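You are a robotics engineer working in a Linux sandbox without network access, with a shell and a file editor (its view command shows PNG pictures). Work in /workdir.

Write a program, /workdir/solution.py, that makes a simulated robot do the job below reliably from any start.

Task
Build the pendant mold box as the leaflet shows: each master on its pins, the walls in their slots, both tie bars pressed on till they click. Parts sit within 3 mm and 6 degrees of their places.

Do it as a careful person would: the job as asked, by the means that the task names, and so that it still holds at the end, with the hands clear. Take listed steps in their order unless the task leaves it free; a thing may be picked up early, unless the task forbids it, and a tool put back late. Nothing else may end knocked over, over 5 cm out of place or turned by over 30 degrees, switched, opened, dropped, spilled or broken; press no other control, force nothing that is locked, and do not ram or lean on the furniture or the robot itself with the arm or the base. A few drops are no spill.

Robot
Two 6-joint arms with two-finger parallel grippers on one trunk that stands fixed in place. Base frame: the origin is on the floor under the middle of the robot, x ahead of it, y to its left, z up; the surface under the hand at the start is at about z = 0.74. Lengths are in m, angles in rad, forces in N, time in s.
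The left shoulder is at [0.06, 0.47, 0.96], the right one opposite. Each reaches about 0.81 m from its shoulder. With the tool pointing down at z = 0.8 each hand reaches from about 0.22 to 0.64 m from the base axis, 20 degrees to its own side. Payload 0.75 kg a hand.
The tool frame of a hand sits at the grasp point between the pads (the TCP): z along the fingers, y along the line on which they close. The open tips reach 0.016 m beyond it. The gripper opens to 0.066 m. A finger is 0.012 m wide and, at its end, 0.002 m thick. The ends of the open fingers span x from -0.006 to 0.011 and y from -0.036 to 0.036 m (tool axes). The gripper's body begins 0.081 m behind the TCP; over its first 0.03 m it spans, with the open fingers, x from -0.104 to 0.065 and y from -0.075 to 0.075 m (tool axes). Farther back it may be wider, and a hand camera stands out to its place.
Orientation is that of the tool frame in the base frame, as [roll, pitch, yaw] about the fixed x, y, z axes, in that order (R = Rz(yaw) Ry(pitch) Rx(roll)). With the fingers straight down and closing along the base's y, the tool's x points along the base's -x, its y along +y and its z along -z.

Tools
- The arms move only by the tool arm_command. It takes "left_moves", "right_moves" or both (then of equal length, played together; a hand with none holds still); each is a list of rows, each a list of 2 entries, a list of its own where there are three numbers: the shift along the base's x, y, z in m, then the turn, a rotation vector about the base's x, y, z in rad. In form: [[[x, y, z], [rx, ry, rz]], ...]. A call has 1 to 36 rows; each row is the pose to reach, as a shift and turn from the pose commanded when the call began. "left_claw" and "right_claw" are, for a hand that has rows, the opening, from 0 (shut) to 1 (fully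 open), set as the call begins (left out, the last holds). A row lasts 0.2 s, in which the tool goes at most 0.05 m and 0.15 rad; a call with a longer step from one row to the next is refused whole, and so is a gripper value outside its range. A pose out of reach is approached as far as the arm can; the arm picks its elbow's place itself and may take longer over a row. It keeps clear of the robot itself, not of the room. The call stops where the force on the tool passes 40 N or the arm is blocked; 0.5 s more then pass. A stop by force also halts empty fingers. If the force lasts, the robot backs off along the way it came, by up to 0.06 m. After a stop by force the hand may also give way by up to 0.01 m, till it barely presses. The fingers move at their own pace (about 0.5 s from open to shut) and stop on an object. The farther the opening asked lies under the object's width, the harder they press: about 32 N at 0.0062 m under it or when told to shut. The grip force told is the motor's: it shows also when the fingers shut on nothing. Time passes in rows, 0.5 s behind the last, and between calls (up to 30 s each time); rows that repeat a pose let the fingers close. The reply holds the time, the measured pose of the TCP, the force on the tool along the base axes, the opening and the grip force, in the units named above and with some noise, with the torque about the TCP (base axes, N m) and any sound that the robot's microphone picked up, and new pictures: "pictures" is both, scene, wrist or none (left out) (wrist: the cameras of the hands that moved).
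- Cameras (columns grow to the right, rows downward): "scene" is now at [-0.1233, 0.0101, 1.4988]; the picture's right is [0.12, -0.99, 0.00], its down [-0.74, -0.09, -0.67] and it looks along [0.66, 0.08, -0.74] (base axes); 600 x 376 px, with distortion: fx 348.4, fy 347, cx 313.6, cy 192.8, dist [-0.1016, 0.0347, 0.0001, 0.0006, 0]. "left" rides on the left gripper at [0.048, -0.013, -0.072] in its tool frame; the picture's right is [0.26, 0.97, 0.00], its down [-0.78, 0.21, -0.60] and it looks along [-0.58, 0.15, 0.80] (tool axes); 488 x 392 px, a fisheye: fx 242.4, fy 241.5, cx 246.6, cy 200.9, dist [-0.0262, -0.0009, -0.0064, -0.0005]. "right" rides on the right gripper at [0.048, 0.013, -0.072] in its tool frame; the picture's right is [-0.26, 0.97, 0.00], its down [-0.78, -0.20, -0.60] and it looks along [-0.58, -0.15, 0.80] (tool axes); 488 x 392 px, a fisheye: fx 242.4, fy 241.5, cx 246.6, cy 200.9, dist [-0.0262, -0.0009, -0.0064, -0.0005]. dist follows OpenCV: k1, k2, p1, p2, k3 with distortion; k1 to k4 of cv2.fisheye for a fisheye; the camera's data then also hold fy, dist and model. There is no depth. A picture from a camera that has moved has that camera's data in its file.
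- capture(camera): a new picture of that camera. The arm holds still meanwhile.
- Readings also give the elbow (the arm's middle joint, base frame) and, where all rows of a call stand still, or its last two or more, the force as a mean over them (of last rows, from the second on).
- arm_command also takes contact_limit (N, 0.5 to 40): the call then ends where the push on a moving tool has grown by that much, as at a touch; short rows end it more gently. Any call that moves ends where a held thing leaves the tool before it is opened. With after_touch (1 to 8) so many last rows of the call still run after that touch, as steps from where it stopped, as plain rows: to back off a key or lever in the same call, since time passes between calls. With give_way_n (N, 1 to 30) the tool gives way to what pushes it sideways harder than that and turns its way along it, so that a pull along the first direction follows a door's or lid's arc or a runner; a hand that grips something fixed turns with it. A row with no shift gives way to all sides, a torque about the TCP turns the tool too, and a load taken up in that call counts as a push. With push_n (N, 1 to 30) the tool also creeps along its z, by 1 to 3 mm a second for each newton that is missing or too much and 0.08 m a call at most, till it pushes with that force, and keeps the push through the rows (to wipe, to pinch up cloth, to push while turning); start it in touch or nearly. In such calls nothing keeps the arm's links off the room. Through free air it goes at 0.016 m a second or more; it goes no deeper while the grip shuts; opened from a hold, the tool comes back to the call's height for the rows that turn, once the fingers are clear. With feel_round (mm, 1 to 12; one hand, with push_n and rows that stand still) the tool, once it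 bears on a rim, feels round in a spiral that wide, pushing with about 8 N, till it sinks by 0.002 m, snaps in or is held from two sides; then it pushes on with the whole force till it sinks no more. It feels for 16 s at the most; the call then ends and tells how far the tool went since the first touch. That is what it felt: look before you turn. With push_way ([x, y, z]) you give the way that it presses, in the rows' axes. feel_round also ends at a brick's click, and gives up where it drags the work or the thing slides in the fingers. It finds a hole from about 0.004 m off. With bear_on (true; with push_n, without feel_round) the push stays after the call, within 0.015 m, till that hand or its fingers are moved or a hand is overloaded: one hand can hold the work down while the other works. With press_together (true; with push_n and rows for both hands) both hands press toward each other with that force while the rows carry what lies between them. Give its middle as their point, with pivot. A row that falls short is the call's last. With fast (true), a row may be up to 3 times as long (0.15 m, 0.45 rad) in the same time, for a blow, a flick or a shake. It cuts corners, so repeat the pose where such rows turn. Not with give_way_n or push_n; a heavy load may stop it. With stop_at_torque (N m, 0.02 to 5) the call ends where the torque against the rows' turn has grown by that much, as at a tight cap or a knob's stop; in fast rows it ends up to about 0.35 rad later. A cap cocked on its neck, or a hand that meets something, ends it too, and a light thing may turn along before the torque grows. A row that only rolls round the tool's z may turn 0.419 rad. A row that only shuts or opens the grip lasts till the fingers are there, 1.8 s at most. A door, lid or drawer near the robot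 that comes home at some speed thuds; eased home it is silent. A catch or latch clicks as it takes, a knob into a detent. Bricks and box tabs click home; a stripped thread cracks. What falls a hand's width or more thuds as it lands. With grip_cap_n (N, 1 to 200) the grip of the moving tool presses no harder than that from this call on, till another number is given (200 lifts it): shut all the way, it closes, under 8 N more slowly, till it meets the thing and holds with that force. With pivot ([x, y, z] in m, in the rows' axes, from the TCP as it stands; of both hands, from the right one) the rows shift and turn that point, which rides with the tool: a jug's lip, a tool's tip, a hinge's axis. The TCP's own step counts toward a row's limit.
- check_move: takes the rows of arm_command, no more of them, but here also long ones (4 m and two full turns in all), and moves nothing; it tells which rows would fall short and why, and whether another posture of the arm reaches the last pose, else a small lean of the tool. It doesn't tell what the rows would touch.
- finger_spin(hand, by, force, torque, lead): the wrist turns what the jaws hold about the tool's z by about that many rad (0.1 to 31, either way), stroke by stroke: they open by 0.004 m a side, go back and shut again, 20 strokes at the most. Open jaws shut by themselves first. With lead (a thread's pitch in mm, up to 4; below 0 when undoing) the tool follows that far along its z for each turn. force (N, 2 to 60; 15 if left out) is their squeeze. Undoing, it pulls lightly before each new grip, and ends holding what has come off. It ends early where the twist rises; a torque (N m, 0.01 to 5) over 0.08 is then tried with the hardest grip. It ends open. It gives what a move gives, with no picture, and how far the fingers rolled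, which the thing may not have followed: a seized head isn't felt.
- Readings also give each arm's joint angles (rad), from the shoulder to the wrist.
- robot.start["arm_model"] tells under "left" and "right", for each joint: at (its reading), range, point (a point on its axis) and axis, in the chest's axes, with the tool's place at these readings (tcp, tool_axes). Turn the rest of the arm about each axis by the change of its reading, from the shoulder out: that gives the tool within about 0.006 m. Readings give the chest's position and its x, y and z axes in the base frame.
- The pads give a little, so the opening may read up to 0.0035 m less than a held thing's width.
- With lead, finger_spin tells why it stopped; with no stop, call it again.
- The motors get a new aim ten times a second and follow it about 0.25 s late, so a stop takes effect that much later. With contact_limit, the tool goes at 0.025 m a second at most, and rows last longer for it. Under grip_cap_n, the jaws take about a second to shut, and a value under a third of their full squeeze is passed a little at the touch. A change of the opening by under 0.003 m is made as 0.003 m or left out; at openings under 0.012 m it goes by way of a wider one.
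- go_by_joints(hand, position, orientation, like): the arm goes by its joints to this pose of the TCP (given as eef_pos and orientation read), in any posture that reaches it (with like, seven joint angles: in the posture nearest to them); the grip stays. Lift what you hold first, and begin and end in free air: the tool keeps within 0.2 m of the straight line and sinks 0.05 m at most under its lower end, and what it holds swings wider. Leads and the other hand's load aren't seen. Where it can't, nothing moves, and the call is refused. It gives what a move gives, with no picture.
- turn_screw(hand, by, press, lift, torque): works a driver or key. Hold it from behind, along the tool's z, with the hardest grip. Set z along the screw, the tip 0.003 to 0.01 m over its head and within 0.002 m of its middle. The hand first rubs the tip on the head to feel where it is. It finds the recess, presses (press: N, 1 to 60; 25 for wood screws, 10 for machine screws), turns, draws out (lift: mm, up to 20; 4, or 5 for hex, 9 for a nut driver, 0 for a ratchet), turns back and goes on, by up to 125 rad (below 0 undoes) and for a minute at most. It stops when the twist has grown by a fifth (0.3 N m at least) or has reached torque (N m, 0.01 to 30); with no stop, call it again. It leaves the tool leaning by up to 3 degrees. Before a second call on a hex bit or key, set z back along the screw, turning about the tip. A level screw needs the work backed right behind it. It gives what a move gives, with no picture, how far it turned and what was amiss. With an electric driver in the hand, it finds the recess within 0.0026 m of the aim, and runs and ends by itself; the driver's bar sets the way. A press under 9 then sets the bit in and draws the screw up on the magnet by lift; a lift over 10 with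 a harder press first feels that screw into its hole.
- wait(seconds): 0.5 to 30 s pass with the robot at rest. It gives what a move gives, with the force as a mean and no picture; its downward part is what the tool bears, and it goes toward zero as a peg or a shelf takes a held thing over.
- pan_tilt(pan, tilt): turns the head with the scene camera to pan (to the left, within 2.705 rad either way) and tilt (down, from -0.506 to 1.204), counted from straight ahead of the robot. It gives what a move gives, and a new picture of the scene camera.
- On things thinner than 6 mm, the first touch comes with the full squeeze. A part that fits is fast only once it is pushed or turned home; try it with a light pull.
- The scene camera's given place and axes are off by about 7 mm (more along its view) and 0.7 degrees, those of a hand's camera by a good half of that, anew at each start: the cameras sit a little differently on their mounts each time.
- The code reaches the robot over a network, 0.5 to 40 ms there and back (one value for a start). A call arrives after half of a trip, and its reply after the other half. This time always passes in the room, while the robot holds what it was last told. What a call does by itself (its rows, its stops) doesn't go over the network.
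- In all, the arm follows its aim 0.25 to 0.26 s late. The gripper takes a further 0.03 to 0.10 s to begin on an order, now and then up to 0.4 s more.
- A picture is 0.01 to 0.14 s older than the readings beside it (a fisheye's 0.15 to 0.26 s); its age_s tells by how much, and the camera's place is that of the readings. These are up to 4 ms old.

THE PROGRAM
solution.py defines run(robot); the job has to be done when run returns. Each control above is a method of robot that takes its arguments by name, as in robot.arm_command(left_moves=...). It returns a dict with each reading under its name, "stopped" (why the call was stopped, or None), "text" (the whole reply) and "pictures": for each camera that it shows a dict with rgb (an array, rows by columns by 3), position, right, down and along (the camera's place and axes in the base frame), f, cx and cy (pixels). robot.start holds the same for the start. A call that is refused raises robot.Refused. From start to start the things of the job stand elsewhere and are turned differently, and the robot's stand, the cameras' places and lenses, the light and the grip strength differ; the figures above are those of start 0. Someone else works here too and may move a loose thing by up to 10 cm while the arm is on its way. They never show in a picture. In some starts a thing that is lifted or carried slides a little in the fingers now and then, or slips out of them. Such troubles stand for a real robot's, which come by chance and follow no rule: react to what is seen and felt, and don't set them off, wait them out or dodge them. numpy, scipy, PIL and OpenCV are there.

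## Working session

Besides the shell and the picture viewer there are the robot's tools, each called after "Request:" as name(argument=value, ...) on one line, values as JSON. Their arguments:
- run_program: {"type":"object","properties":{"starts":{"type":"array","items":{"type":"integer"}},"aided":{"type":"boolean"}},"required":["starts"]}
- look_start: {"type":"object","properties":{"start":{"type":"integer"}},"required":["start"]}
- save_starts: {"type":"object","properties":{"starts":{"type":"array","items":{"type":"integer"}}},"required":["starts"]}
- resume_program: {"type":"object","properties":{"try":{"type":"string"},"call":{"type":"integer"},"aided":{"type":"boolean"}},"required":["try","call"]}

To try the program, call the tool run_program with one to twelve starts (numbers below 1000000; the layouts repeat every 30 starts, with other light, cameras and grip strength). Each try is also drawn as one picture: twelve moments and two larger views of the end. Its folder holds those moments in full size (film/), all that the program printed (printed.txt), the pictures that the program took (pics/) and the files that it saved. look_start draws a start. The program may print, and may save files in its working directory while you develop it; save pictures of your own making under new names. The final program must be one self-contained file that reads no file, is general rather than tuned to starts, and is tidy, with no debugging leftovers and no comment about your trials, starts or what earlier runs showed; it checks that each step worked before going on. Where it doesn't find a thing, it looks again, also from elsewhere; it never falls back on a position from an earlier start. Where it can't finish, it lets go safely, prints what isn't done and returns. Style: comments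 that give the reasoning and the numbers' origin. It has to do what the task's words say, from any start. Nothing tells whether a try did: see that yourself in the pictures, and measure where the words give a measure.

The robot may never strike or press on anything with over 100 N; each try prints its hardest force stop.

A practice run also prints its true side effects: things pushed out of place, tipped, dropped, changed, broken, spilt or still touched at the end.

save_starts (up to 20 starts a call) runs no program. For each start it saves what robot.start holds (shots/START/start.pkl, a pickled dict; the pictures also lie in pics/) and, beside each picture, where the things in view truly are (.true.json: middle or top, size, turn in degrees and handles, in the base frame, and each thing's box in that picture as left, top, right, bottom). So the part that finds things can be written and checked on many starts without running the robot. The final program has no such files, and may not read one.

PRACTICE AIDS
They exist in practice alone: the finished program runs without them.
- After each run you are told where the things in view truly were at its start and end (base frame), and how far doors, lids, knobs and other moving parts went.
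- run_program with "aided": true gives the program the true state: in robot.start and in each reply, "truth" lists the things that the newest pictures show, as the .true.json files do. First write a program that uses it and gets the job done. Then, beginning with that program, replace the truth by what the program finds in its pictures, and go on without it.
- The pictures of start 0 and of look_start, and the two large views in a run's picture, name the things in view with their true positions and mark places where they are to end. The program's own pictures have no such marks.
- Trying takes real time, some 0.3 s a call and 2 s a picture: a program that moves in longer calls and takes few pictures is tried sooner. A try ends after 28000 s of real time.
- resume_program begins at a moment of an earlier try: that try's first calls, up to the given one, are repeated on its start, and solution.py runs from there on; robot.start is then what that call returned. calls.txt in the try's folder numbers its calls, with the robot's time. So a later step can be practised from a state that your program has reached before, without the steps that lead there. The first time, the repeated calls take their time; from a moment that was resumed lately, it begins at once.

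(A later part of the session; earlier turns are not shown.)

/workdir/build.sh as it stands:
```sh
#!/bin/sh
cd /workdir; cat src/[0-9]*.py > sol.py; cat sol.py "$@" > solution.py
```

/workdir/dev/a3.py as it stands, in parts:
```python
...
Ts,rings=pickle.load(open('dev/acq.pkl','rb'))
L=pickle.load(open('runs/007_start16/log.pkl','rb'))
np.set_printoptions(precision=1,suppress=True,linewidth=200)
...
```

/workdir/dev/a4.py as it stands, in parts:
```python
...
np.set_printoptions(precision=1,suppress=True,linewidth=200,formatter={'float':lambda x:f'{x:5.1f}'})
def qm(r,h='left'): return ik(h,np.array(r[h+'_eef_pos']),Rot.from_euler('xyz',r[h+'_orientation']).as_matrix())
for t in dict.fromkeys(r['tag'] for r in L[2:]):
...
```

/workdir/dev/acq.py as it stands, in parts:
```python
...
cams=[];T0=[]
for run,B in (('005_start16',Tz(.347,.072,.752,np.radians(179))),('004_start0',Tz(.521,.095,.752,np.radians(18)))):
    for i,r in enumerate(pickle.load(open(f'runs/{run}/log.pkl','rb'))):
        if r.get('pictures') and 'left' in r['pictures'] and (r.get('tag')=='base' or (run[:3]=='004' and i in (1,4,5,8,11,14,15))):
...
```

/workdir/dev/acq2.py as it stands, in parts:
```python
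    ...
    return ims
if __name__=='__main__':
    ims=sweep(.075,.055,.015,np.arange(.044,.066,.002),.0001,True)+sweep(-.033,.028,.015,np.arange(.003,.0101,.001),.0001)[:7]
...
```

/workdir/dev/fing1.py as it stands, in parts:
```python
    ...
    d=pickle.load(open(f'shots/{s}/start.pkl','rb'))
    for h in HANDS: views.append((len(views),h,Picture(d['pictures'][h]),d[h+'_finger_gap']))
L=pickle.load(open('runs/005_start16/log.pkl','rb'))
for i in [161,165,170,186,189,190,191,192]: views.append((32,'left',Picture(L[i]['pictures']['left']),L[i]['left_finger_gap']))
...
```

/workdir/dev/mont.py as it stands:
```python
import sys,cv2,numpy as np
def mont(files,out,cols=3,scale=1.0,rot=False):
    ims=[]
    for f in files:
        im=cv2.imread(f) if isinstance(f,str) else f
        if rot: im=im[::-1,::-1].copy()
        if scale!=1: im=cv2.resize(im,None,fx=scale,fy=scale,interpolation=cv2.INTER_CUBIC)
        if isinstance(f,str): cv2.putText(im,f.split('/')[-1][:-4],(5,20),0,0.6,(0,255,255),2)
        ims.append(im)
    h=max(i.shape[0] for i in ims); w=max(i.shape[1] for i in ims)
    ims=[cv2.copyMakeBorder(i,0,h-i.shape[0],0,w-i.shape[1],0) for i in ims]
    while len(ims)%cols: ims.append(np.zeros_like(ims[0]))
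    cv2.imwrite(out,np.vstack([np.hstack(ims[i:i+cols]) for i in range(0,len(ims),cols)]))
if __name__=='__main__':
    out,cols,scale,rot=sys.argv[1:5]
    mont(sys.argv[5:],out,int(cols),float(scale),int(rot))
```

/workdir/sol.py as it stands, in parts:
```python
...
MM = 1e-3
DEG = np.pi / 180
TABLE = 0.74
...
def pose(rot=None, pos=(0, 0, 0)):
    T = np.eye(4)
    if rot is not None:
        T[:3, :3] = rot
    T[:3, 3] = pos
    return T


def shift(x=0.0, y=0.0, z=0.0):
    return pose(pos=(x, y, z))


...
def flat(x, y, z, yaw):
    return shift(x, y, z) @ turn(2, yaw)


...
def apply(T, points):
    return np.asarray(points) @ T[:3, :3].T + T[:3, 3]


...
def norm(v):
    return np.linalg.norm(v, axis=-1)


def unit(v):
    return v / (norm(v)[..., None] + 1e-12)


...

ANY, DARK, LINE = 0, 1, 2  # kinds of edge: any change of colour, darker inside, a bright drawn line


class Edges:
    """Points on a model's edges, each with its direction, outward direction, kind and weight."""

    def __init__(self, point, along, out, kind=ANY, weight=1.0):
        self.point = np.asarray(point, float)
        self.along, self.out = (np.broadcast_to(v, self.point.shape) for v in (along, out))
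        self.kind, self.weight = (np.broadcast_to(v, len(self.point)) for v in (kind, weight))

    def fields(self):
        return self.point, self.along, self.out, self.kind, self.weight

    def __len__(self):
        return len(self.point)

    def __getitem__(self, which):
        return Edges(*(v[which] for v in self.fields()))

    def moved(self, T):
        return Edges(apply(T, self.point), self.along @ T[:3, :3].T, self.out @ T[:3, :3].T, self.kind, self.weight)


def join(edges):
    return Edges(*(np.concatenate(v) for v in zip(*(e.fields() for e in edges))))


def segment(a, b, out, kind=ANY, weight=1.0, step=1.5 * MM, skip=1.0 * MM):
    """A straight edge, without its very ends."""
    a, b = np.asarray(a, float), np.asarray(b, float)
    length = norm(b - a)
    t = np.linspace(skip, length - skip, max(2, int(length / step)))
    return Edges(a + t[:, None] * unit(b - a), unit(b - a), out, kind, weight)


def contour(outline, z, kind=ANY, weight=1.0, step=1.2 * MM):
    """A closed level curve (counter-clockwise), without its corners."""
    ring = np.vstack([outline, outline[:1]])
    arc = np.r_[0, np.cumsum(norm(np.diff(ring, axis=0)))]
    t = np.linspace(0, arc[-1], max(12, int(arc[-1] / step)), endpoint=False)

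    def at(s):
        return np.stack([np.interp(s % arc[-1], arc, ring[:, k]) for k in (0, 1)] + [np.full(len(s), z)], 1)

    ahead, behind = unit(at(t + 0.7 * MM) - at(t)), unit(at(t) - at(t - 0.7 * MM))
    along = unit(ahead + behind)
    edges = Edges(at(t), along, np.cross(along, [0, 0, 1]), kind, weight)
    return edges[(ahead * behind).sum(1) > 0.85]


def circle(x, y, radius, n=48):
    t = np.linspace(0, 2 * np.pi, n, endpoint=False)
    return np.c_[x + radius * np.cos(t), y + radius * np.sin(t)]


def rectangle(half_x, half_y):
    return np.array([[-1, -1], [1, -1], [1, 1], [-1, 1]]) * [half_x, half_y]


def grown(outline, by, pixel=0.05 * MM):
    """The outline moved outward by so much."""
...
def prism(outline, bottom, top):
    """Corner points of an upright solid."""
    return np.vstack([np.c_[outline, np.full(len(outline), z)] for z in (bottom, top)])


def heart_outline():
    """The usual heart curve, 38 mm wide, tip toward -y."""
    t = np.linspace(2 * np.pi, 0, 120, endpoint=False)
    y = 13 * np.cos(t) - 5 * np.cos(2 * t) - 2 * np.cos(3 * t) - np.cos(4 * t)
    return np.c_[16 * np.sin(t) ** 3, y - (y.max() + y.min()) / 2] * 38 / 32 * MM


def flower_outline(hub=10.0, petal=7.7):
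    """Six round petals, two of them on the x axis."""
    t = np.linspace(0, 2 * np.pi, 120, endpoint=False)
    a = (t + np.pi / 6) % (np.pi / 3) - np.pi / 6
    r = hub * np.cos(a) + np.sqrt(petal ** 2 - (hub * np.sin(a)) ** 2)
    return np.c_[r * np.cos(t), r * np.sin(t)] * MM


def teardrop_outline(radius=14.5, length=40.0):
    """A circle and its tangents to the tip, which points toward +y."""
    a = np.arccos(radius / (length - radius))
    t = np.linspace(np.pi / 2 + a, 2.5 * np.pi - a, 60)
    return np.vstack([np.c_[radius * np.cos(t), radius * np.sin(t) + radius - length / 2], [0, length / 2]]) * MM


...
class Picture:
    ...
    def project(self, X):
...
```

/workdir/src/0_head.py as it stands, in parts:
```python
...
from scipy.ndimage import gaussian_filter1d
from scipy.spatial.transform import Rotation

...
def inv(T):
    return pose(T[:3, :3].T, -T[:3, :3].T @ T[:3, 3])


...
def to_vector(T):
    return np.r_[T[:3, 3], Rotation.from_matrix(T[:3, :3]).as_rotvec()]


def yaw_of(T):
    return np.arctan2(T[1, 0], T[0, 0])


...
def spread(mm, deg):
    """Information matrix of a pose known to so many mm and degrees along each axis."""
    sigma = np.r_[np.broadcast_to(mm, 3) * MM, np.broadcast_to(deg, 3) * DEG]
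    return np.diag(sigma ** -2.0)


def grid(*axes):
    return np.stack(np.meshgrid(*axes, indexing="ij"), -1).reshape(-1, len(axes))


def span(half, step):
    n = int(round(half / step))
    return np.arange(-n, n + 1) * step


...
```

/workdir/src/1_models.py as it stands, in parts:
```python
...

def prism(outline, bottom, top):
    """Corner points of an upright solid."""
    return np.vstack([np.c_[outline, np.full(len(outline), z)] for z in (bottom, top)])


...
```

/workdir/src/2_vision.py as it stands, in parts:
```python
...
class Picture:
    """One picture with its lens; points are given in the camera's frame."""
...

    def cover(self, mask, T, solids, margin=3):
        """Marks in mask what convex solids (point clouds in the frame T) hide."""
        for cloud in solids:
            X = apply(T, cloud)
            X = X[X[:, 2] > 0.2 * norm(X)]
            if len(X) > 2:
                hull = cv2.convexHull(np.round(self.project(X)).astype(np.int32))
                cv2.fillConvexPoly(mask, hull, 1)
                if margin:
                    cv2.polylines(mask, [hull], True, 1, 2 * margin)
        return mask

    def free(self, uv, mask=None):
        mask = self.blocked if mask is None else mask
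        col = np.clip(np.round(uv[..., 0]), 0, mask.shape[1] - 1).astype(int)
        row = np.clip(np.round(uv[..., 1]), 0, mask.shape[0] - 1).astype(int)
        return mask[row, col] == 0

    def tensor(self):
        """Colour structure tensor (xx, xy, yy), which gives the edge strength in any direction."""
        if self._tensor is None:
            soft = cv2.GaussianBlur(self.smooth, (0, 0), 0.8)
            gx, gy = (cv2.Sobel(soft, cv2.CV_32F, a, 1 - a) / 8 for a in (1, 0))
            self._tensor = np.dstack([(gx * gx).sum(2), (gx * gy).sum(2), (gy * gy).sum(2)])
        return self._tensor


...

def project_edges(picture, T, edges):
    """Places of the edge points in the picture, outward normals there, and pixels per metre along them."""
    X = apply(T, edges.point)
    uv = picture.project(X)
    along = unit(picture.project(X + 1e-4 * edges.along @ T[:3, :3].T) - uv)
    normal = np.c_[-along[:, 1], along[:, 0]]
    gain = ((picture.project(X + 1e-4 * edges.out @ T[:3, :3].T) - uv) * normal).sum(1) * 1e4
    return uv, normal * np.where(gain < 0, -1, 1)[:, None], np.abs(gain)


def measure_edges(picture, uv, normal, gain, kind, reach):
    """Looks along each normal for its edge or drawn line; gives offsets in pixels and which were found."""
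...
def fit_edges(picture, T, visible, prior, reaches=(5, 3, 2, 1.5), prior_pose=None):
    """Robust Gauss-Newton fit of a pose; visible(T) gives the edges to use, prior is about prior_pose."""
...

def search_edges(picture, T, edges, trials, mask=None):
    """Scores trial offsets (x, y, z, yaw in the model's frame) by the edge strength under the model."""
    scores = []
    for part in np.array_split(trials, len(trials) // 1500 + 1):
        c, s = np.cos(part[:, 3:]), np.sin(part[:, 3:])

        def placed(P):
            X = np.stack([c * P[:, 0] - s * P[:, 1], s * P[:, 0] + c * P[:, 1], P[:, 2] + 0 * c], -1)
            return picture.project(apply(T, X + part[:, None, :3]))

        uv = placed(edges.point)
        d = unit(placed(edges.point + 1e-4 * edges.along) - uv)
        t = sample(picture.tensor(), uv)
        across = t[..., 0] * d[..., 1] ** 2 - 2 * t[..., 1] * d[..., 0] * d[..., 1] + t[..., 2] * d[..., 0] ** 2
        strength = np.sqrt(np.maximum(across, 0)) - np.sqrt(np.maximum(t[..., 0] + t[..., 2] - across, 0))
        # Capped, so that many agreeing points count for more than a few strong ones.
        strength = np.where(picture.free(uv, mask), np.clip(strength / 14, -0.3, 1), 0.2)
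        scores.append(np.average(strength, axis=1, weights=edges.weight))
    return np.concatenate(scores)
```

View /workdir/v/m2.png

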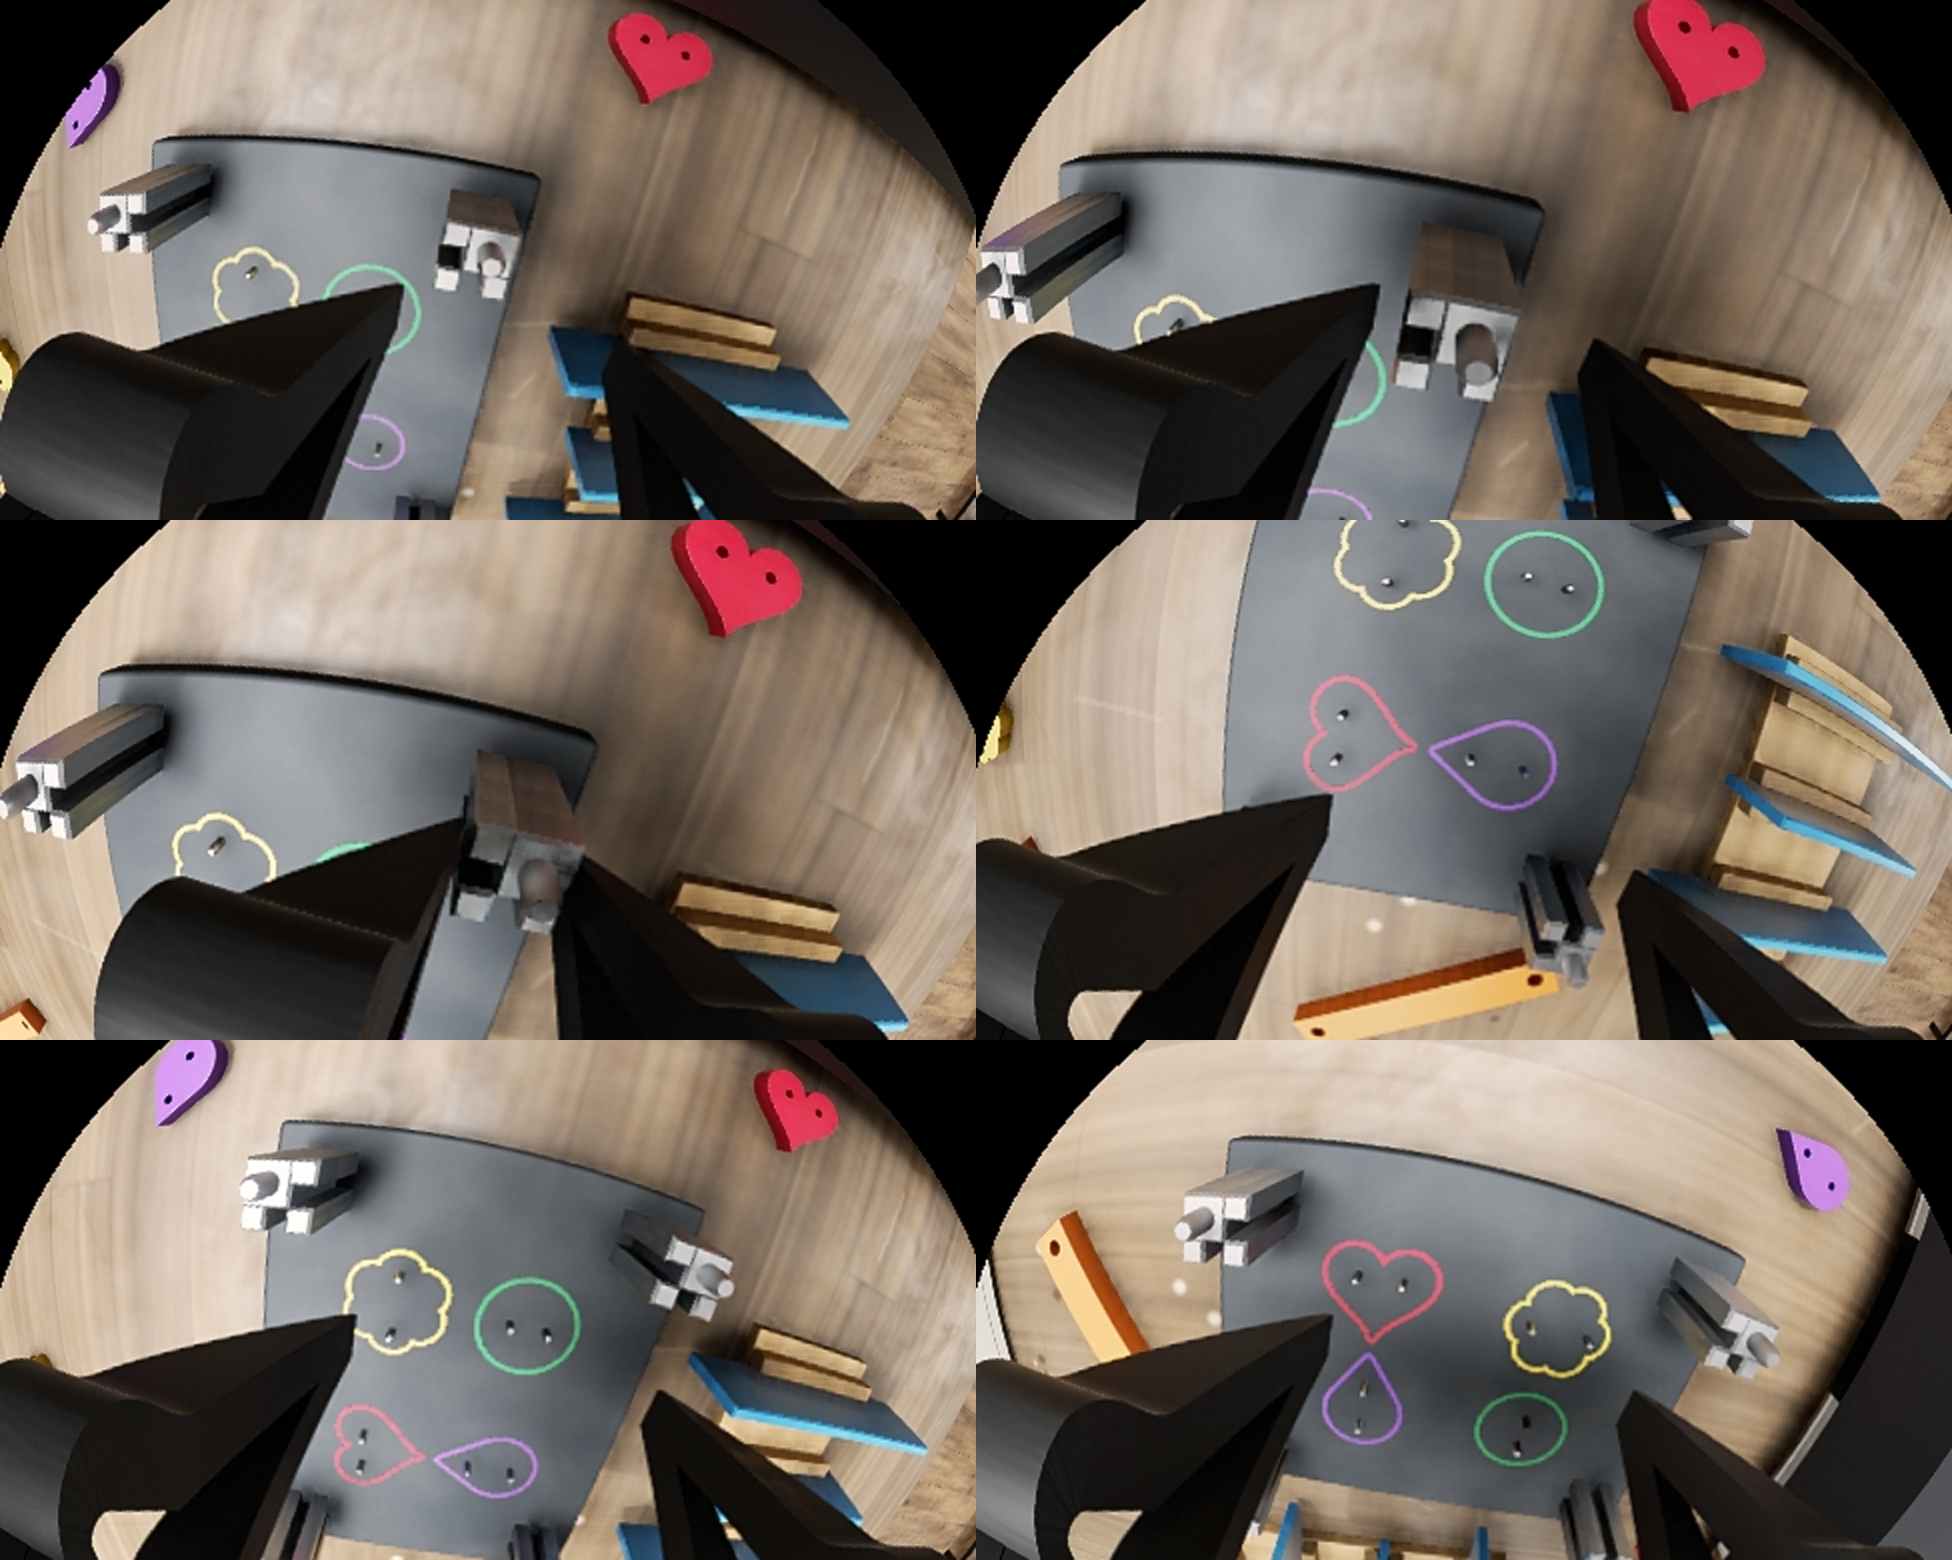

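```bash
cd /workdir && python3 - <<'E'
s=open('src/1_models.py').read()
s=s.replace("petal=7.7","petal=7.9")
s=s.replace('''class Edges:
    """Points on a model's edges, each with its direction, outward direction, kind and weight."""

    def __init__(self, point, along, out, kind=ANY, weight=1.0):
        self.point = np.asarray(point, float)
        self.along, self.out = (np.broadcast_to(v, self.point.shape) for v in (along, out))
        self.kind, self.weight = (np.broadcast_to(v, len(self.point)) for v in (kind, weight))

    def fields(self):
        return self.point, self.along, self.out, self.kind, self.weight
''','''class Edges:
    """Points on a model's edges, each with its direction, outward direction, kind and weight.

    A point shows only from the side that its face looks to.
    """

    def __init__(self, point, along, out, face=UP, kind=ANY, weight=1.0):
        self.point = np.asarray(point, float)
        self.along, self.out, self.face = (np.broadcast_to(v, self.point.shape) for v in (along, out, face))
        self.kind, self.weight = (np.broadcast_to(v, len(self.point)) for v in (kind, weight))

    def fields(self):
        return self.point, self.along, self.out, self.face, self.kind, self.weight
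''')
s=s.replace('''        return Edges(apply(T, self.point), self.along @ T[:3, :3].T, self.out @ T[:3, :3].T, self.kind, self.weight)
''','''        turned = (v @ T[:3, :3].T for v in (self.along, self.out, self.face))
        return Edges(apply(T, self.point), *turned, self.kind, self.weight)
''')
s=s.replace("def segment(a, b, out, kind=ANY,","def segment(a, b, out, face=UP, kind=ANY,").replace("unit(b - a), out, kind, weight)","unit(b - a), out, face, kind, weight)")
s=s.replace('''    """A closed level curve (counter-clockwise), without its corners."""''','''    """A closed level curve (counter-clockwise), without its corners; a foot shows only from outside."""''')
s=s.replace("def contour(outline, z, kind=ANY, weight=1.0, step=1.2 * MM):","def contour(outline, z, kind=ANY, weight=1.0, step=1.2 * MM, foot=False):")
s=s.replace("    edges = Edges(at(t), along, np.cross(along, [0, 0, 1]), kind, weight)\n    return edges[","    out = np.cross(along, UP)\n    return Edges(at(t), along, out, out if foot else UP, kind, weight)[")
s=s.replace("ANY, DARK, LINE = 0, 1, 2","UP = np.array([0.0, 0.0, 1.0])\nANY, DARK, LINE = 0, 1, 2")
open('src/1_models.py','w').write(s)
E
cat > src/1b_parts.py <<'E'
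# ---------------------------------------------------------------- the things of the job
# Outer sizes are the parts' own; the finer measures come from close pictures. Each model has its
# origin under its middle; the base has it on top of its plate.

PLATE = 16 * MM
POST_TOP, PEG_TOP, PIN_TOP = 45 * MM, 56 * MM, 7 * MM
CORNERS = ((1, 1), (-1, 1), (-1, -1), (1, -1))


class Model:
    """What a kind of thing looks like: edges to fit, convex solids, hue (degrees) and like-looking turns."""

    def __init__(self, name, outline, height, edges, hue, turns=1, rest=TABLE, solids=None):
        self.name, self.outline, self.height, self.edges, self.hue = name, outline, height, edges, hue
        self.turns = np.arange(turns) * 2 * np.pi / turns
        self.rest = rest
        self.solids = solids or [prism(outline, 0, height)]
        self.radius = norm(outline).max()


def pierced(name, outline, height, holes, bore, hue, turns):
    """A flat part with two holes, which are its clearest marks."""
    edges = [contour(outline, height), contour(outline, 0, weight=0.3, foot=True)]
    edges += [contour(circle(x * MM, y * MM, bore / 2), height, DARK, 1.5, 0.8 * MM) for x, y in holes]
    model = Model(name, outline, height, join(edges), hue, turns)
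    model.holes = np.array(holes) * MM
    return model


def uprights(half_x, half_y, bottom, top, weight):
    """The four upright edges of a box; each shows if one of its faces does."""
    return join([segment((sx * half_x, sy * half_y, bottom), (sx * half_x, sy * half_y, top), unit(np.array(
        [sx, sy, 0.0])), face, weight=weight, step=3 * MM) for sx, sy in CORNERS for face in ((sx, 0, 0), (0, sy, 0))])


def wall(name, length):
    outline, height = rectangle(length / 2, 2.5 * MM), 45 * MM
    edges = [contour(outline, height), contour(outline, 0, weight=0.5, foot=True),
             uprights(length / 2, 2.5 * MM, 0, height, 0.5)]
    return Model(name, outline, height, join(edges), 203, 2, rest=TABLE + 8 * MM)


HEART = pierced("heart master", heart_outline(), 11 * MM, [(-8, 7.1), (8, 7.1)], 4 * MM, 350, 1)
FLOWER = pierced("flower master", flower_outline(), 11 * MM, [(-11, 0), (11, 0)], 4 * MM, 50, 2)
TEARDROP = pierced("teardrop master", teardrop_outline(), 11 * MM, [(0, 8.1), (0, -11)], 4 * MM, 278, 1)
DISC = pierced("disc master", circle(0, 0, 17 * MM), 11 * MM, [(0, -7), (0, 7)], 4 * MM, 143, 2)
BAR = pierced("tie bar", rectangle(68 * MM, 11 * MM), 14 * MM, [(-58, 0), (58, 0)], 8 * MM, 30, 2)
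LONG_WALL, SHORT_WALL = wall("long wall", 142 * MM), wall("short wall", 102 * MM)
MASTERS, WALLS = (FLOWER, HEART, DISC, TEARDROP), (LONG_WALL, SHORT_WALL)

# The places on the base, in the leaflet's order.
PLACES = [(model, flat(x * MM, y * MM, z, yaw * DEG)) for model, x, y, z, yaw in (
    (FLOWER, 33, 24, 0, 0), (HEART, -33, 23, 0, 0), (DISC, 33, -24, 0, 0), (TEARDROP, -33, -23, 0, 0),
    (LONG_WALL, 0, 55, 0, 0), (LONG_WALL, 0, -55, 0, 0), (SHORT_WALL, 75, 0, 0, 90), (SHORT_WALL, -75, 0, 0, 90),
    (BAR, 75 + 3, 0, POST_TOP, 90), (BAR, -75 - 3, 0, POST_TOP, 90))]
POSTS = [shift(sx * 75 * MM, sy * 55 * MM) for sx, sy in CORNERS]


def base_model():
    """A dark plate with the masters' outlines drawn on it, and four slotted posts with a peg each."""
    edges = [contour(grown(model.outline, 1.3 * MM), 0, LINE).moved(place) for model, place in PLACES[:4]]
    edges.append(contour(rectangle(94.3 * MM, 74.3 * MM), 0, step=2.5 * MM))
    top = np.array([(10, 10), (-10, 10), (-10, 3), (-3, 3), (-3, -3), (-10, -3), (-10, -10), (-3, -10), (-3, -3),
                    (3, -3), (3, -10), (10, -10)]) * MM
    solids = [prism(rectangle(95 * MM, 75 * MM), -PLATE, 0)]
    for post, (sx, sy) in zip(POSTS, CORNERS):
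        edges.append(contour((top * (sx, sy))[::sx * sy], POST_TOP, weight=0.5).moved(post))
        edges.append(uprights(10 * MM, 10 * MM, 3 * MM, POST_TOP, 0.25).moved(post))
        solids.append(apply(post, prism(rectangle(10 * MM, 10 * MM), 0, POST_TOP)))
        solids.append(apply(post, prism(circle(sx * 3 * MM, sy * 3 * MM, 3.5 * MM, 8), POST_TOP, PEG_TOP)))
    return Model("base", rectangle(95 * MM, 75 * MM), PEG_TOP, join(edges), None, rest=TABLE + PLATE, solids=solids)


BASE = base_model()


# ---------------------------------------------------------------- the hand

TIP = 16 * MM  # the fingertips lie so far beyond the TCP
PAD_X = 2 * MM  # the middle of the tips along the tool's x


def nominal_mount(hand):
    """The hand camera in the tool frame, as the data sheet has it."""
    s = 1 if hand == "left" else -1
    along, right = unit(np.array([-0.5763, s * 0.153, 0.8028])), np.array([s * 0.2568, 0.9664, 0])
    down = unit(np.cross(along, right))
    return pose(np.c_[np.cross(down, along), down, along], [0.048, -s * 0.013, -0.0723])


def finger_edges(gap):
    """Outline edges of the open fingers (mm, y outward from the tip), measured by stereo over their travel."""
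    t = np.linspace(50, -50, 14) * DEG
    arc = np.c_[15.7 + 10.1 * np.cos(t), np.full(14, 26.5), -49.5 + 10.1 * np.sin(t)] * MM
    one = join([Edges(arc, np.c_[-np.sin(t), 0 * t, np.cos(t)], (0, 1, 0), kind=DARK)] + [
        segment(np.array(a) * MM, np.array(b) * MM, out, kind=DARK, step=2 * MM, skip=2 * MM) for a, b, out in (
            ((7, 0, 16.1), (-2.8, 0, 16.1), (0, -1, 0)), ((-4.5, 0.45, 11.3), (-24.7, 6.05, -44.6), (0, -1, 0)),
            ((7.5, 3.3, 13.5), (15.7, 20.8, -27.2), (1, 0, 0)))]).moved(shift(y=gap / 2))
    return join([one, one.moved(np.diag([1.0, -1, 1, 1]))])


def finger_solids(gap):
    """Convex pieces of both fingers: blade, bump and carrier."""
    blade = [(7, 0, 16), (-3, 0, 16), (7, 2.3, 16), (-3, 2.3, 16), (18, 5, -38), (18, 25.4, -38),
             (-29, 7, -57), (-20, 26.5, -57), (18, 7, -57), (18, 26.5, -57)]
    bump = [(x, y, z) for x, z in circle(15.7, -49.5, 10.1, 12) for y in (5.5, 26.5)]
    carrier = [(x, y, z) for x in (-34, 18) for y in (6, 30) for z in (-57, -72)]
    return [(np.array(c) * MM + [0, gap / 2, 0]) * [1, s, 1] for c in (blade, bump, carrier) for s in (1, -1)]


E
cat > dev/t1.py <<'E'
import sys,pickle,numpy as np,cv2
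sys.path.insert(0,'.');sys.path.insert(0,'dev')
from sol import *
from mont import mont
def draw(P,T,e,im=None,col=(0,0,255),sc=2):
    if im is None: im=cv2.resize((255*(P.rgb[...,::-1]/255)**.75).astype(np.uint8),None,fx=sc,fy=sc,interpolation=cv2.INTER_CUBIC)
    for u in P.project(apply(T,e.point)): cv2.circle(im,tuple(np.round((u*sc+(sc-1)/2)*8).astype(int)),7,col,-1,cv2.LINE_AA,3)
    return im
E
./build.sh; python3 -c "
import sol
for m in sol.MASTERS+sol.WALLS+(sol.BAR,sol.BASE): print(m.name,len(m.edges))"
```

```text
flower master 212
heart master 230
disc master 206
teardrop master 202
long wall 604
short wall 468
tie bar 582
base 1389
```

```bash
cd /workdir && python3 - <<'E'
s=open('src/1_models.py').read()
s=s.replace('''def prism(outline, bottom, top):
    """Corner points of an upright solid."""
    return np.vstack([np.c_[outline, np.full(len(outline), z)] for z in (bottom, top)])
''','''class Solid:
    """The convex hull of some points."""

    def __init__(self, points):
        self.points = np.asarray(points, float)
        self.planes = np.unique(ConvexHull(self.points).equations.round(6), axis=0)

    def distance(self, X):
        """Signed distance of points from the surface (too small off the corners)."""
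        return (X @ self.planes[:, :3].T + self.planes[:, 3]).max(-1)

    def hides(self, eye, X, margin):
        """Which of the points lie behind the solid, grown by margin."""
        outside = self.planes[:, :3] @ eye + self.planes[:, 3] - margin
        closing = (eye - X) @ self.planes[:, :3].T
        t = outside / np.where(np.abs(closing) < 1e-9, 1e-9, closing)
        enter, leave = np.where(closing >= 0, t, 0).max(1), np.where(closing < 0, t, 1).min(1)
        return enter < np.minimum(leave, 1)


def prism(outline, bottom, top):
    outline = cv2.approxPolyDP(cv2.convexHull(np.float32(outline)), 0.3 * MM, True)[:, 0]
    return Solid(np.vstack([np.c_[outline, np.full(len(outline), z)] for z in (bottom, top)]))
''')
open('src/1_models.py','w').write(s)
s=open('src/0_head.py').read()
s=s.replace("from scipy.spatial.transform","from scipy.spatial import ConvexHull\nfrom scipy.spatial.transform")
open('src/0_head.py','w').write(s)
s=open('src/1b_parts.py').read()
s=s.replace("solids.append(apply(post, prism(rectangle(10 * MM, 10 * MM), 0, POST_TOP)))","solids.append(prism(rectangle(10 * MM, 10 * MM) + post[:2, 3], 0, POST_TOP))")
s=s.replace("solids.append(apply(post, prism(circle(sx * 3 * MM, sy * 3 * MM, 3.5 * MM, 8), POST_TOP, PEG_TOP)))","solids.append(prism(circle(sx * 78 * MM, sy * 58 * MM, 4 * MM, 8), POST_TOP, PEG_TOP))")
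s=s.replace('''def finger_solids(gap):
    """Convex pieces of both fingers: blade, bump and carrier."""''','''def finger_solids():
    """Convex pieces of the finger on the +y side, when shut: blade, bump and carrier."""''')
s=s.replace("    return [(np.array(c) * MM + [0, gap / 2, 0]) * [1, s, 1] for c in (blade, bump, carrier) for s in (1, -1)]\n",'''    return [Solid(np.array(points) * MM) for points in (blade, bump, carrier)]


FINGER = finger_solids()
MIRROR = np.diag([1.0, -1, 1, 1])


def fingers(T, gap):
    """Both fingers of a tool at T, as (solid, pose) pairs."""
    return [(solid, T @ side @ shift(y=gap / 2)) for side in (np.eye(4), MIRROR) for solid in FINGER]
''')
s=s.replace("one.moved(np.diag([1.0, -1, 1, 1]))","one.moved(MIRROR)")
open('src/1b_parts.py','w').write(s)
s=open('src/2_vision.py').read()
a=s.index("    def cover(");b=s.index("    def tensor(")
s=s[:a]+'''    def free(self, uv):
        col = np.clip(np.round(uv[..., 0]), 0, self.blocked.shape[1] - 1).astype(int)
        row = np.clip(np.round(uv[..., 1]), 0, self.blocked.shape[0] - 1).astype(int)
        return self.blocked[row, col] == 0

'''+s[b:]
s=s.replace("trials, mask=None):","trials):").replace("picture.free(uv, mask)","picture.free(uv)")
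s=s.replace('''def project_edges(''','''def hidden(X, screens, margin):
    """Which points (camera frame) lie behind one of the screens, given as (solid, pose) pairs."""
    result = np.zeros(len(X), bool)
    for solid, T in screens:
        back = inv(T)
        result |= solid.hides(back[:3, 3], apply(back, X), margin)
    return result


def visible_edges(picture, T, edges, solids, screens):
    """The edges of a model at T that neither its own solids nor the screens hide."""
    X = apply(T, edges.point)
    keep = picture.free(picture.project(X)) & ((unit(X) * (edges.face @ T[:3, :3].T)).sum(1) < -0.04)
    edges, X = edges[keep], X[keep]
    return edges[~hidden(X, [(solid, T) for solid in solids], -0.6 * MM) & ~hidden(X, screens, 1.2 * MM)]


def project_edges(''')
open('src/2_vision.py','w').write(s)
E
./build.sh; cat > dev/t2.py <<'E'
exec(open('dev/t1.py').read())
import time
def calib(pics,h):
    M=nominal_mount(h);prior=spread([2.2,2.2,4.6],.4)
    P,gap=pics[0];e=finger_edges(gap)
    # coarse
    best=None
    tr=np.c_[grid(span(6*MM,1*MM),span(6*MM,1*MM),span(15*MM,1.5*MM))@M[:3,:3].T];tr=np.c_[tr,np.zeros(len(tr))]
    e0=e[P.free(P.project(apply(inv(M),e.point)))]
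    sc=search_edges(P,inv(M),e0[::2],tr);t=tr[sc.argmax()]
    ec=e.moved(inv(M))
    F=fit_edges(P,inv(M)@shift(*t[:3])@M,lambda T:ec[P.free(P.project(apply(T,ec.point)))],prior,prior_pose=np.eye(4))
    return M@inv(F.T),F
def toolpose(e,h): return pose(Rotation.from_euler('xyz',e[h+'_orientation']).as_matrix(),e[h+'_eef_pos'])
def groupfit(obs,label):
    A=[];b=[]
    for P,T,e in obs:
        if len(e)==0: continue
        uv,n,gain=project_edges(P,T,e);off,f=measure_edges(P,uv,n,gain,e.kind,2.5)
        J=np.stack([((P.project(apply(T,e.point+1e-5*v))-uv)*n).sum(1)*100 for v in [np.array([1,0,0.]),np.array([0,1,0.]),UP,e.out]],1)
        A.append(J[f]);b.append(off[f])
    if not A: return
    A=np.vstack(A);b=np.concatenate(b);x=np.zeros(4)
    for _ in range(10):
        w=1/(1+((b-A@x)/.4)**2);x=np.linalg.solve(A.T@(A*w[:,None])+np.eye(4)*.3,A.T@(w*b))
    print(label,len(b),'dx dy dz out',x.round(2),'res',np.median(abs(b-A@x)).round(2))
if __name__=='__main__':
  obs=[];ims=[]
  for run,idx,b0 in [('004_start0',[4,5,6,8,9,14,15],(.521,.095,18)),('005_start16',[161,162,164,165,167,168,170,171,173,174,176,177,179,180,182,183,185,186,189,193],(.347,.072,179)),('007_start16',[2,22,94,95,96],(.347,.072,179))]:
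    L=pickle.load(open(f'runs/{run}/log.pkl','rb'));h='left'
    M,F=calib([(Picture(L[0]['pictures'][h]) if 'left' in L[0].get('pictures',{}) else Picture(L[idx[0]]['pictures'][h]),.066)],h)
    print(run,'mount',(to_vector(inv(nominal_mount(h))@M)/np.r_[[MM]*3,[DEG]*3]).round(2),F.share)
    for i in idx:
        e=L[i];P=Picture(e['pictures'][h]);C=toolpose(e,h)@M
        T0=inv(C)@flat(b0[0],b0[1],.756,b0[2]*DEG);scr=fingers(inv(M),e[h+'_finger_gap'])
        vis=lambda T:visible_edges(P,T,BASE.edges,BASE.solids,scr)
        t0=time.time();tr=grid(span(16*MM,2*MM),span(16*MM,2*MM),span(8*MM,4*MM),span(4*DEG,2*DEG));ed=vis(T0)
        if len(ed)<30: continue
        sc=search_edges(P,T0,ed[::len(ed)//120+1],tr);t1=time.time()
        F=fit_edges(P,T0@flat(*tr[sc.argmax()]),vis,spread([20,20,8],[2,2,5]),(6,4,3,2,1.5))
        W=C@F.T;print(i,len(ed),F.count,round(F.share,2),(W[:3,3]*1000).round(1),np.degrees([W[0,2],W[1,2],yaw_of(W)]).round(2),'sd',(np.sqrt(np.diag(np.linalg.inv(F.info+np.eye(6))))/np.r_[[MM]*3,[DEG]*3]).round(2),round(t1-t0,2),round(time.time()-t1,2))
        if F.share>.5: obs.append((P,F.T,vis(F.T)))
        if i in (95,162,8,94): ims.append(draw(P,F.T,vis(F.T))[:600])
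  mont(ims,'v/m2.png',2,1)
  def mir(P,T,e,sel):
    out=[]
    for sx,sy in CORNERS:
        S=np.diag([sx,sy,1.,1]);m=e.moved(S);out.append((P,T@S,m[(m.point[:,0]>0)&(m.point[:,1]>0)&sel(m)]))
    return out
  for (m,pl) in PLACES[:4]: groupfit([(P,T,e[(e.kind==LINE)&(norm(e.point-pl[:3,3])<.024)]) for P,T,e in obs],m.name)
  for lab,sel in [('plate x',lambda m:m.point[:,0]>.094),('plate y',lambda m:m.point[:,1]>.074),('top outer',lambda m:(m.point[:,2]>.0449)&(np.abs(m.point[:,:2]-[.075,.055]).max(1)>.0099)),('top slot',lambda m:(m.point[:,2]>.0449)&(np.abs(m.point[:,:2]-[.075,.055]).max(1)<.0099)),('upright',lambda m:np.abs(m.along[:,2])>.9)]:
    groupfit(sum([mir(*o,sel) for o in obs],[]),lab)
E
python3 dev/t2.py
```

```text
004_start0 mount [-0.27 -1.57 -2.39  0.25  0.45  0.27] 0.944
4 1030 894 0.92 [522.6  88.2 755.7] [-0.41  2.05 19.49] sd [0.08 0.06 0.17 0.11 0.09 0.04] 0.13 0.05
5 765 586 0.84 [521.4  91.9 757.5] [-0.09  1.64 19.57] sd [0.12 0.05 0.16 0.12 0.07 0.05] 0.12 0.04
6 786 564 0.81 [522.1  91.7 758. ] [-0.08  1.43 19.71] sd [0.07 0.05 0.11 0.1  0.07 0.04] 0.12 0.04
8 724 599 0.89 [522.2  91.  759.8] [1.000e-02 1.310e+00 1.948e+01] sd [0.05 0.11 0.16 0.09 0.1  0.05] 0.11 0.04
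9 787 630 0.86 [522.1  90.9 758.8] [ 0.12  1.43 19.63] sd [0.04 0.07 0.11 0.07 0.09 0.04] 0.12 0.04
14 867 715 0.9 [520.4  90.6 757.1] [-0.23  2.2  19.57] sd [0.03 0.04 0.1  0.1  0.07 0.04] 0.12 0.04
15 692 551 0.89 [520.5  92.4 758. ] [-0.47  2.15 19.64] sd [0.03 0.04 0.09 0.1  0.07 0.04] 0.13 0.03
005_start16 mount [-2.69  0.59 -0.58  0.1   0.28 -0.13] 0.9669421487603306
161 993 769 0.86 [346.3  66.7 757.2] [ 8.0000e-02  1.2900e+00 -1.7814e+02] sd [0.04 0.04 0.1  0.09 0.08 0.04] 0.13 0.04
162 1027 775 0.81 [345.8  67.8 757.3] [ 1.0000e-01  1.4600e+00 -1.7821e+02] sd [0.05 0.04 0.09 0.08 0.06 0.04] 0.13 0.05
164 947 797 0.89 [344.9  65.5 757.2] [ 1.0000e-02  1.8900e+00 -1.7821e+02] sd [0.04 0.04 0.11 0.1  0.09 0.04] 0.14 0.04
165 789 672 0.9 [344.3  66.9 756.7] [   0.21    1.95 -178.09] sd [0.04 0.05 0.1  0.09 0.08 0.04] 0.13 0.04
167 946 696 0.84 [344.6  64.3 755.9] [  -0.48    1.56 -178.3 ] sd [0.04 0.05 0.11 0.08 0.1  0.04] 0.14 0.04
168 922 785 0.89 [343.7  66.2 755.3] [  -0.5     1.65 -178.19] sd [0.04 0.04 0.08 0.07 0.09 0.04] 0.13 0.05
170 942 783 0.89 [345.   65.5 756.9] [ 1.3000e-01  1.9100e+00 -1.7818e+02] sd [0.04 0.05 0.12 0.1  0.09 0.04] 0.15 0.05
171 791 672 0.9 [344.   67.  756.4] [   0.27    1.94 -178.03] sd [0.04 0.05 0.1  0.09 0.08 0.04] 0.13 0.04
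173 996 766 0.86 [345.4  66.4 757.1] [ 1.4000e-01  1.2700e+00 -1.7821e+02] sd [0.04 0.04 0.1  0.1  0.08 0.04] 0.13 0.05
174 1032 791 0.84 [345.8  67.7 757.2] [ 1.7000e-01  1.4400e+00 -1.7823e+02] sd [0.05 0.04 0.09 0.08 0.06 0.04] 0.14 0.05
176 885 728 0.89 [346.4  66.9 757.1] [ 1.6000e-01  8.7000e-01 -1.7824e+02] sd [0.04 0.04 0.11 0.11 0.09 0.04] 0.13 0.04
177 766 609 0.85 [347.7  67.  758.2] [ 1.1000e-01  1.0400e+00 -1.7816e+02] sd [0.04 0.05 0.1  0.08 0.08 0.04] 0.13 0.04
179 941 808 0.89 [346.8  65.8 757. ] [  -0.41    1.03 -178.25] sd [0.04 0.05 0.1  0.07 0.1  0.05] 0.14 0.05
180 921 817 0.93 [347.9  66.1 757.1] [  -0.53    0.93 -178.17] sd [0.04 0.05 0.09 0.06 0.09 0.04] 0.14 0.05
182 935 777 0.88 [346.4  64.9 756.2] [  -1.03    1.   -178.17] sd [0.04 0.05 0.12 0.1  0.09 0.04] 0.14 0.05
183 801 691 0.9 [346.9  64.8 757.2] [  -1.16    0.87 -178.07] sd [0.04 0.06 0.1  0.08 0.08 0.04] 0.14 0.04
185 1017 867 0.89 [346.5  64.3 757. ] [  -1.26    1.4  -178.06] sd [0.05 0.04 0.11 0.1  0.07 0.04] 0.13 0.05
186 1056 809 0.8 [345.4  64.2 755.7] [  -1.03    1.26 -178.19] sd [0.06 0.04 0.09 0.08 0.06 0.04] 0.14 0.05
189 650 549 0.91 [349.2  63.2 756.9] [  -0.75    0.98 -178.32] sd [0.04 0.06 0.18 0.16 0.15 0.06] 0.13 0.04
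193 651 543 0.89 [349.2  63.2 756.8] [  -0.87    1.11 -178.24] sd [0.04 0.06 0.18 0.16 0.15 0.06] 0.13 0.03
007_start16 mount [-2.6   0.67 -0.6   0.13  0.22 -0.11] 0.9586776859504132
2 673 565 0.93 [347.3  64.9 756.9] [-9.0000e-02  1.1700e+00 -1.7826e+02] sd [0.04 0.04 0.09 0.1  0.1  0.04] 0.15 0.03
22 603 512 0.93 [347.7  66.  756.7] [-1.0000e-01  1.0100e+00 -1.7818e+02] sd [0.03 0.03 0.06 0.08 0.07 0.04] 0.12 0.03
94 665 520 0.82 [348.2  69.5 757.2] [  -0.69    1.94 -178.21] sd [0.06 0.06 0.11 0.1  0.07 0.05] 0.13 0.04
95 598 402 0.78 [348.3  69.3 757.2] [  -0.5     0.93 -177.87] sd [0.06 0.05 0.09 0.08 0.05 0.04] 0.15 0.03
96 468 357 0.76 [347.2  71.9 758. ] [  -0.38    1.32 -179.56] sd [0.06 0.06 0.1  0.07 0.06 0.04] 0.14 0.03
flower master 2458 dx dy dz out [-0.01 -0.04  0.22  0.08] res 0.1
heart master 2772 dx dy dz out [ 0.05 -0.05  0.13  0.02] res 0.12
disc master 2445 dx dy dz out [-0.05  0.09  0.12  0.03] res 0.08
teardrop master 2579 dx dy dz out [ 0.   -0.21  0.11  0.1 ] res 0.12
plate x 2304 dx dy dz out [ 0.05 -0.05 -0.18  0.05] res 0.15
plate y 3130 dx dy dz out [-0.47  0.09 -0.31  0.06] res 0.26
top outer 4123 dx dy dz out [ 0.01 -0.06 -0.51 -0.59] res 0.49
top slot 2499 dx dy dz out [-0.   -0.15 -0.7  -0.19] res 0.47
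upright 3870 dx dy dz out [-0.06 -0.02 -0.01 -0.02] res 0.29
```

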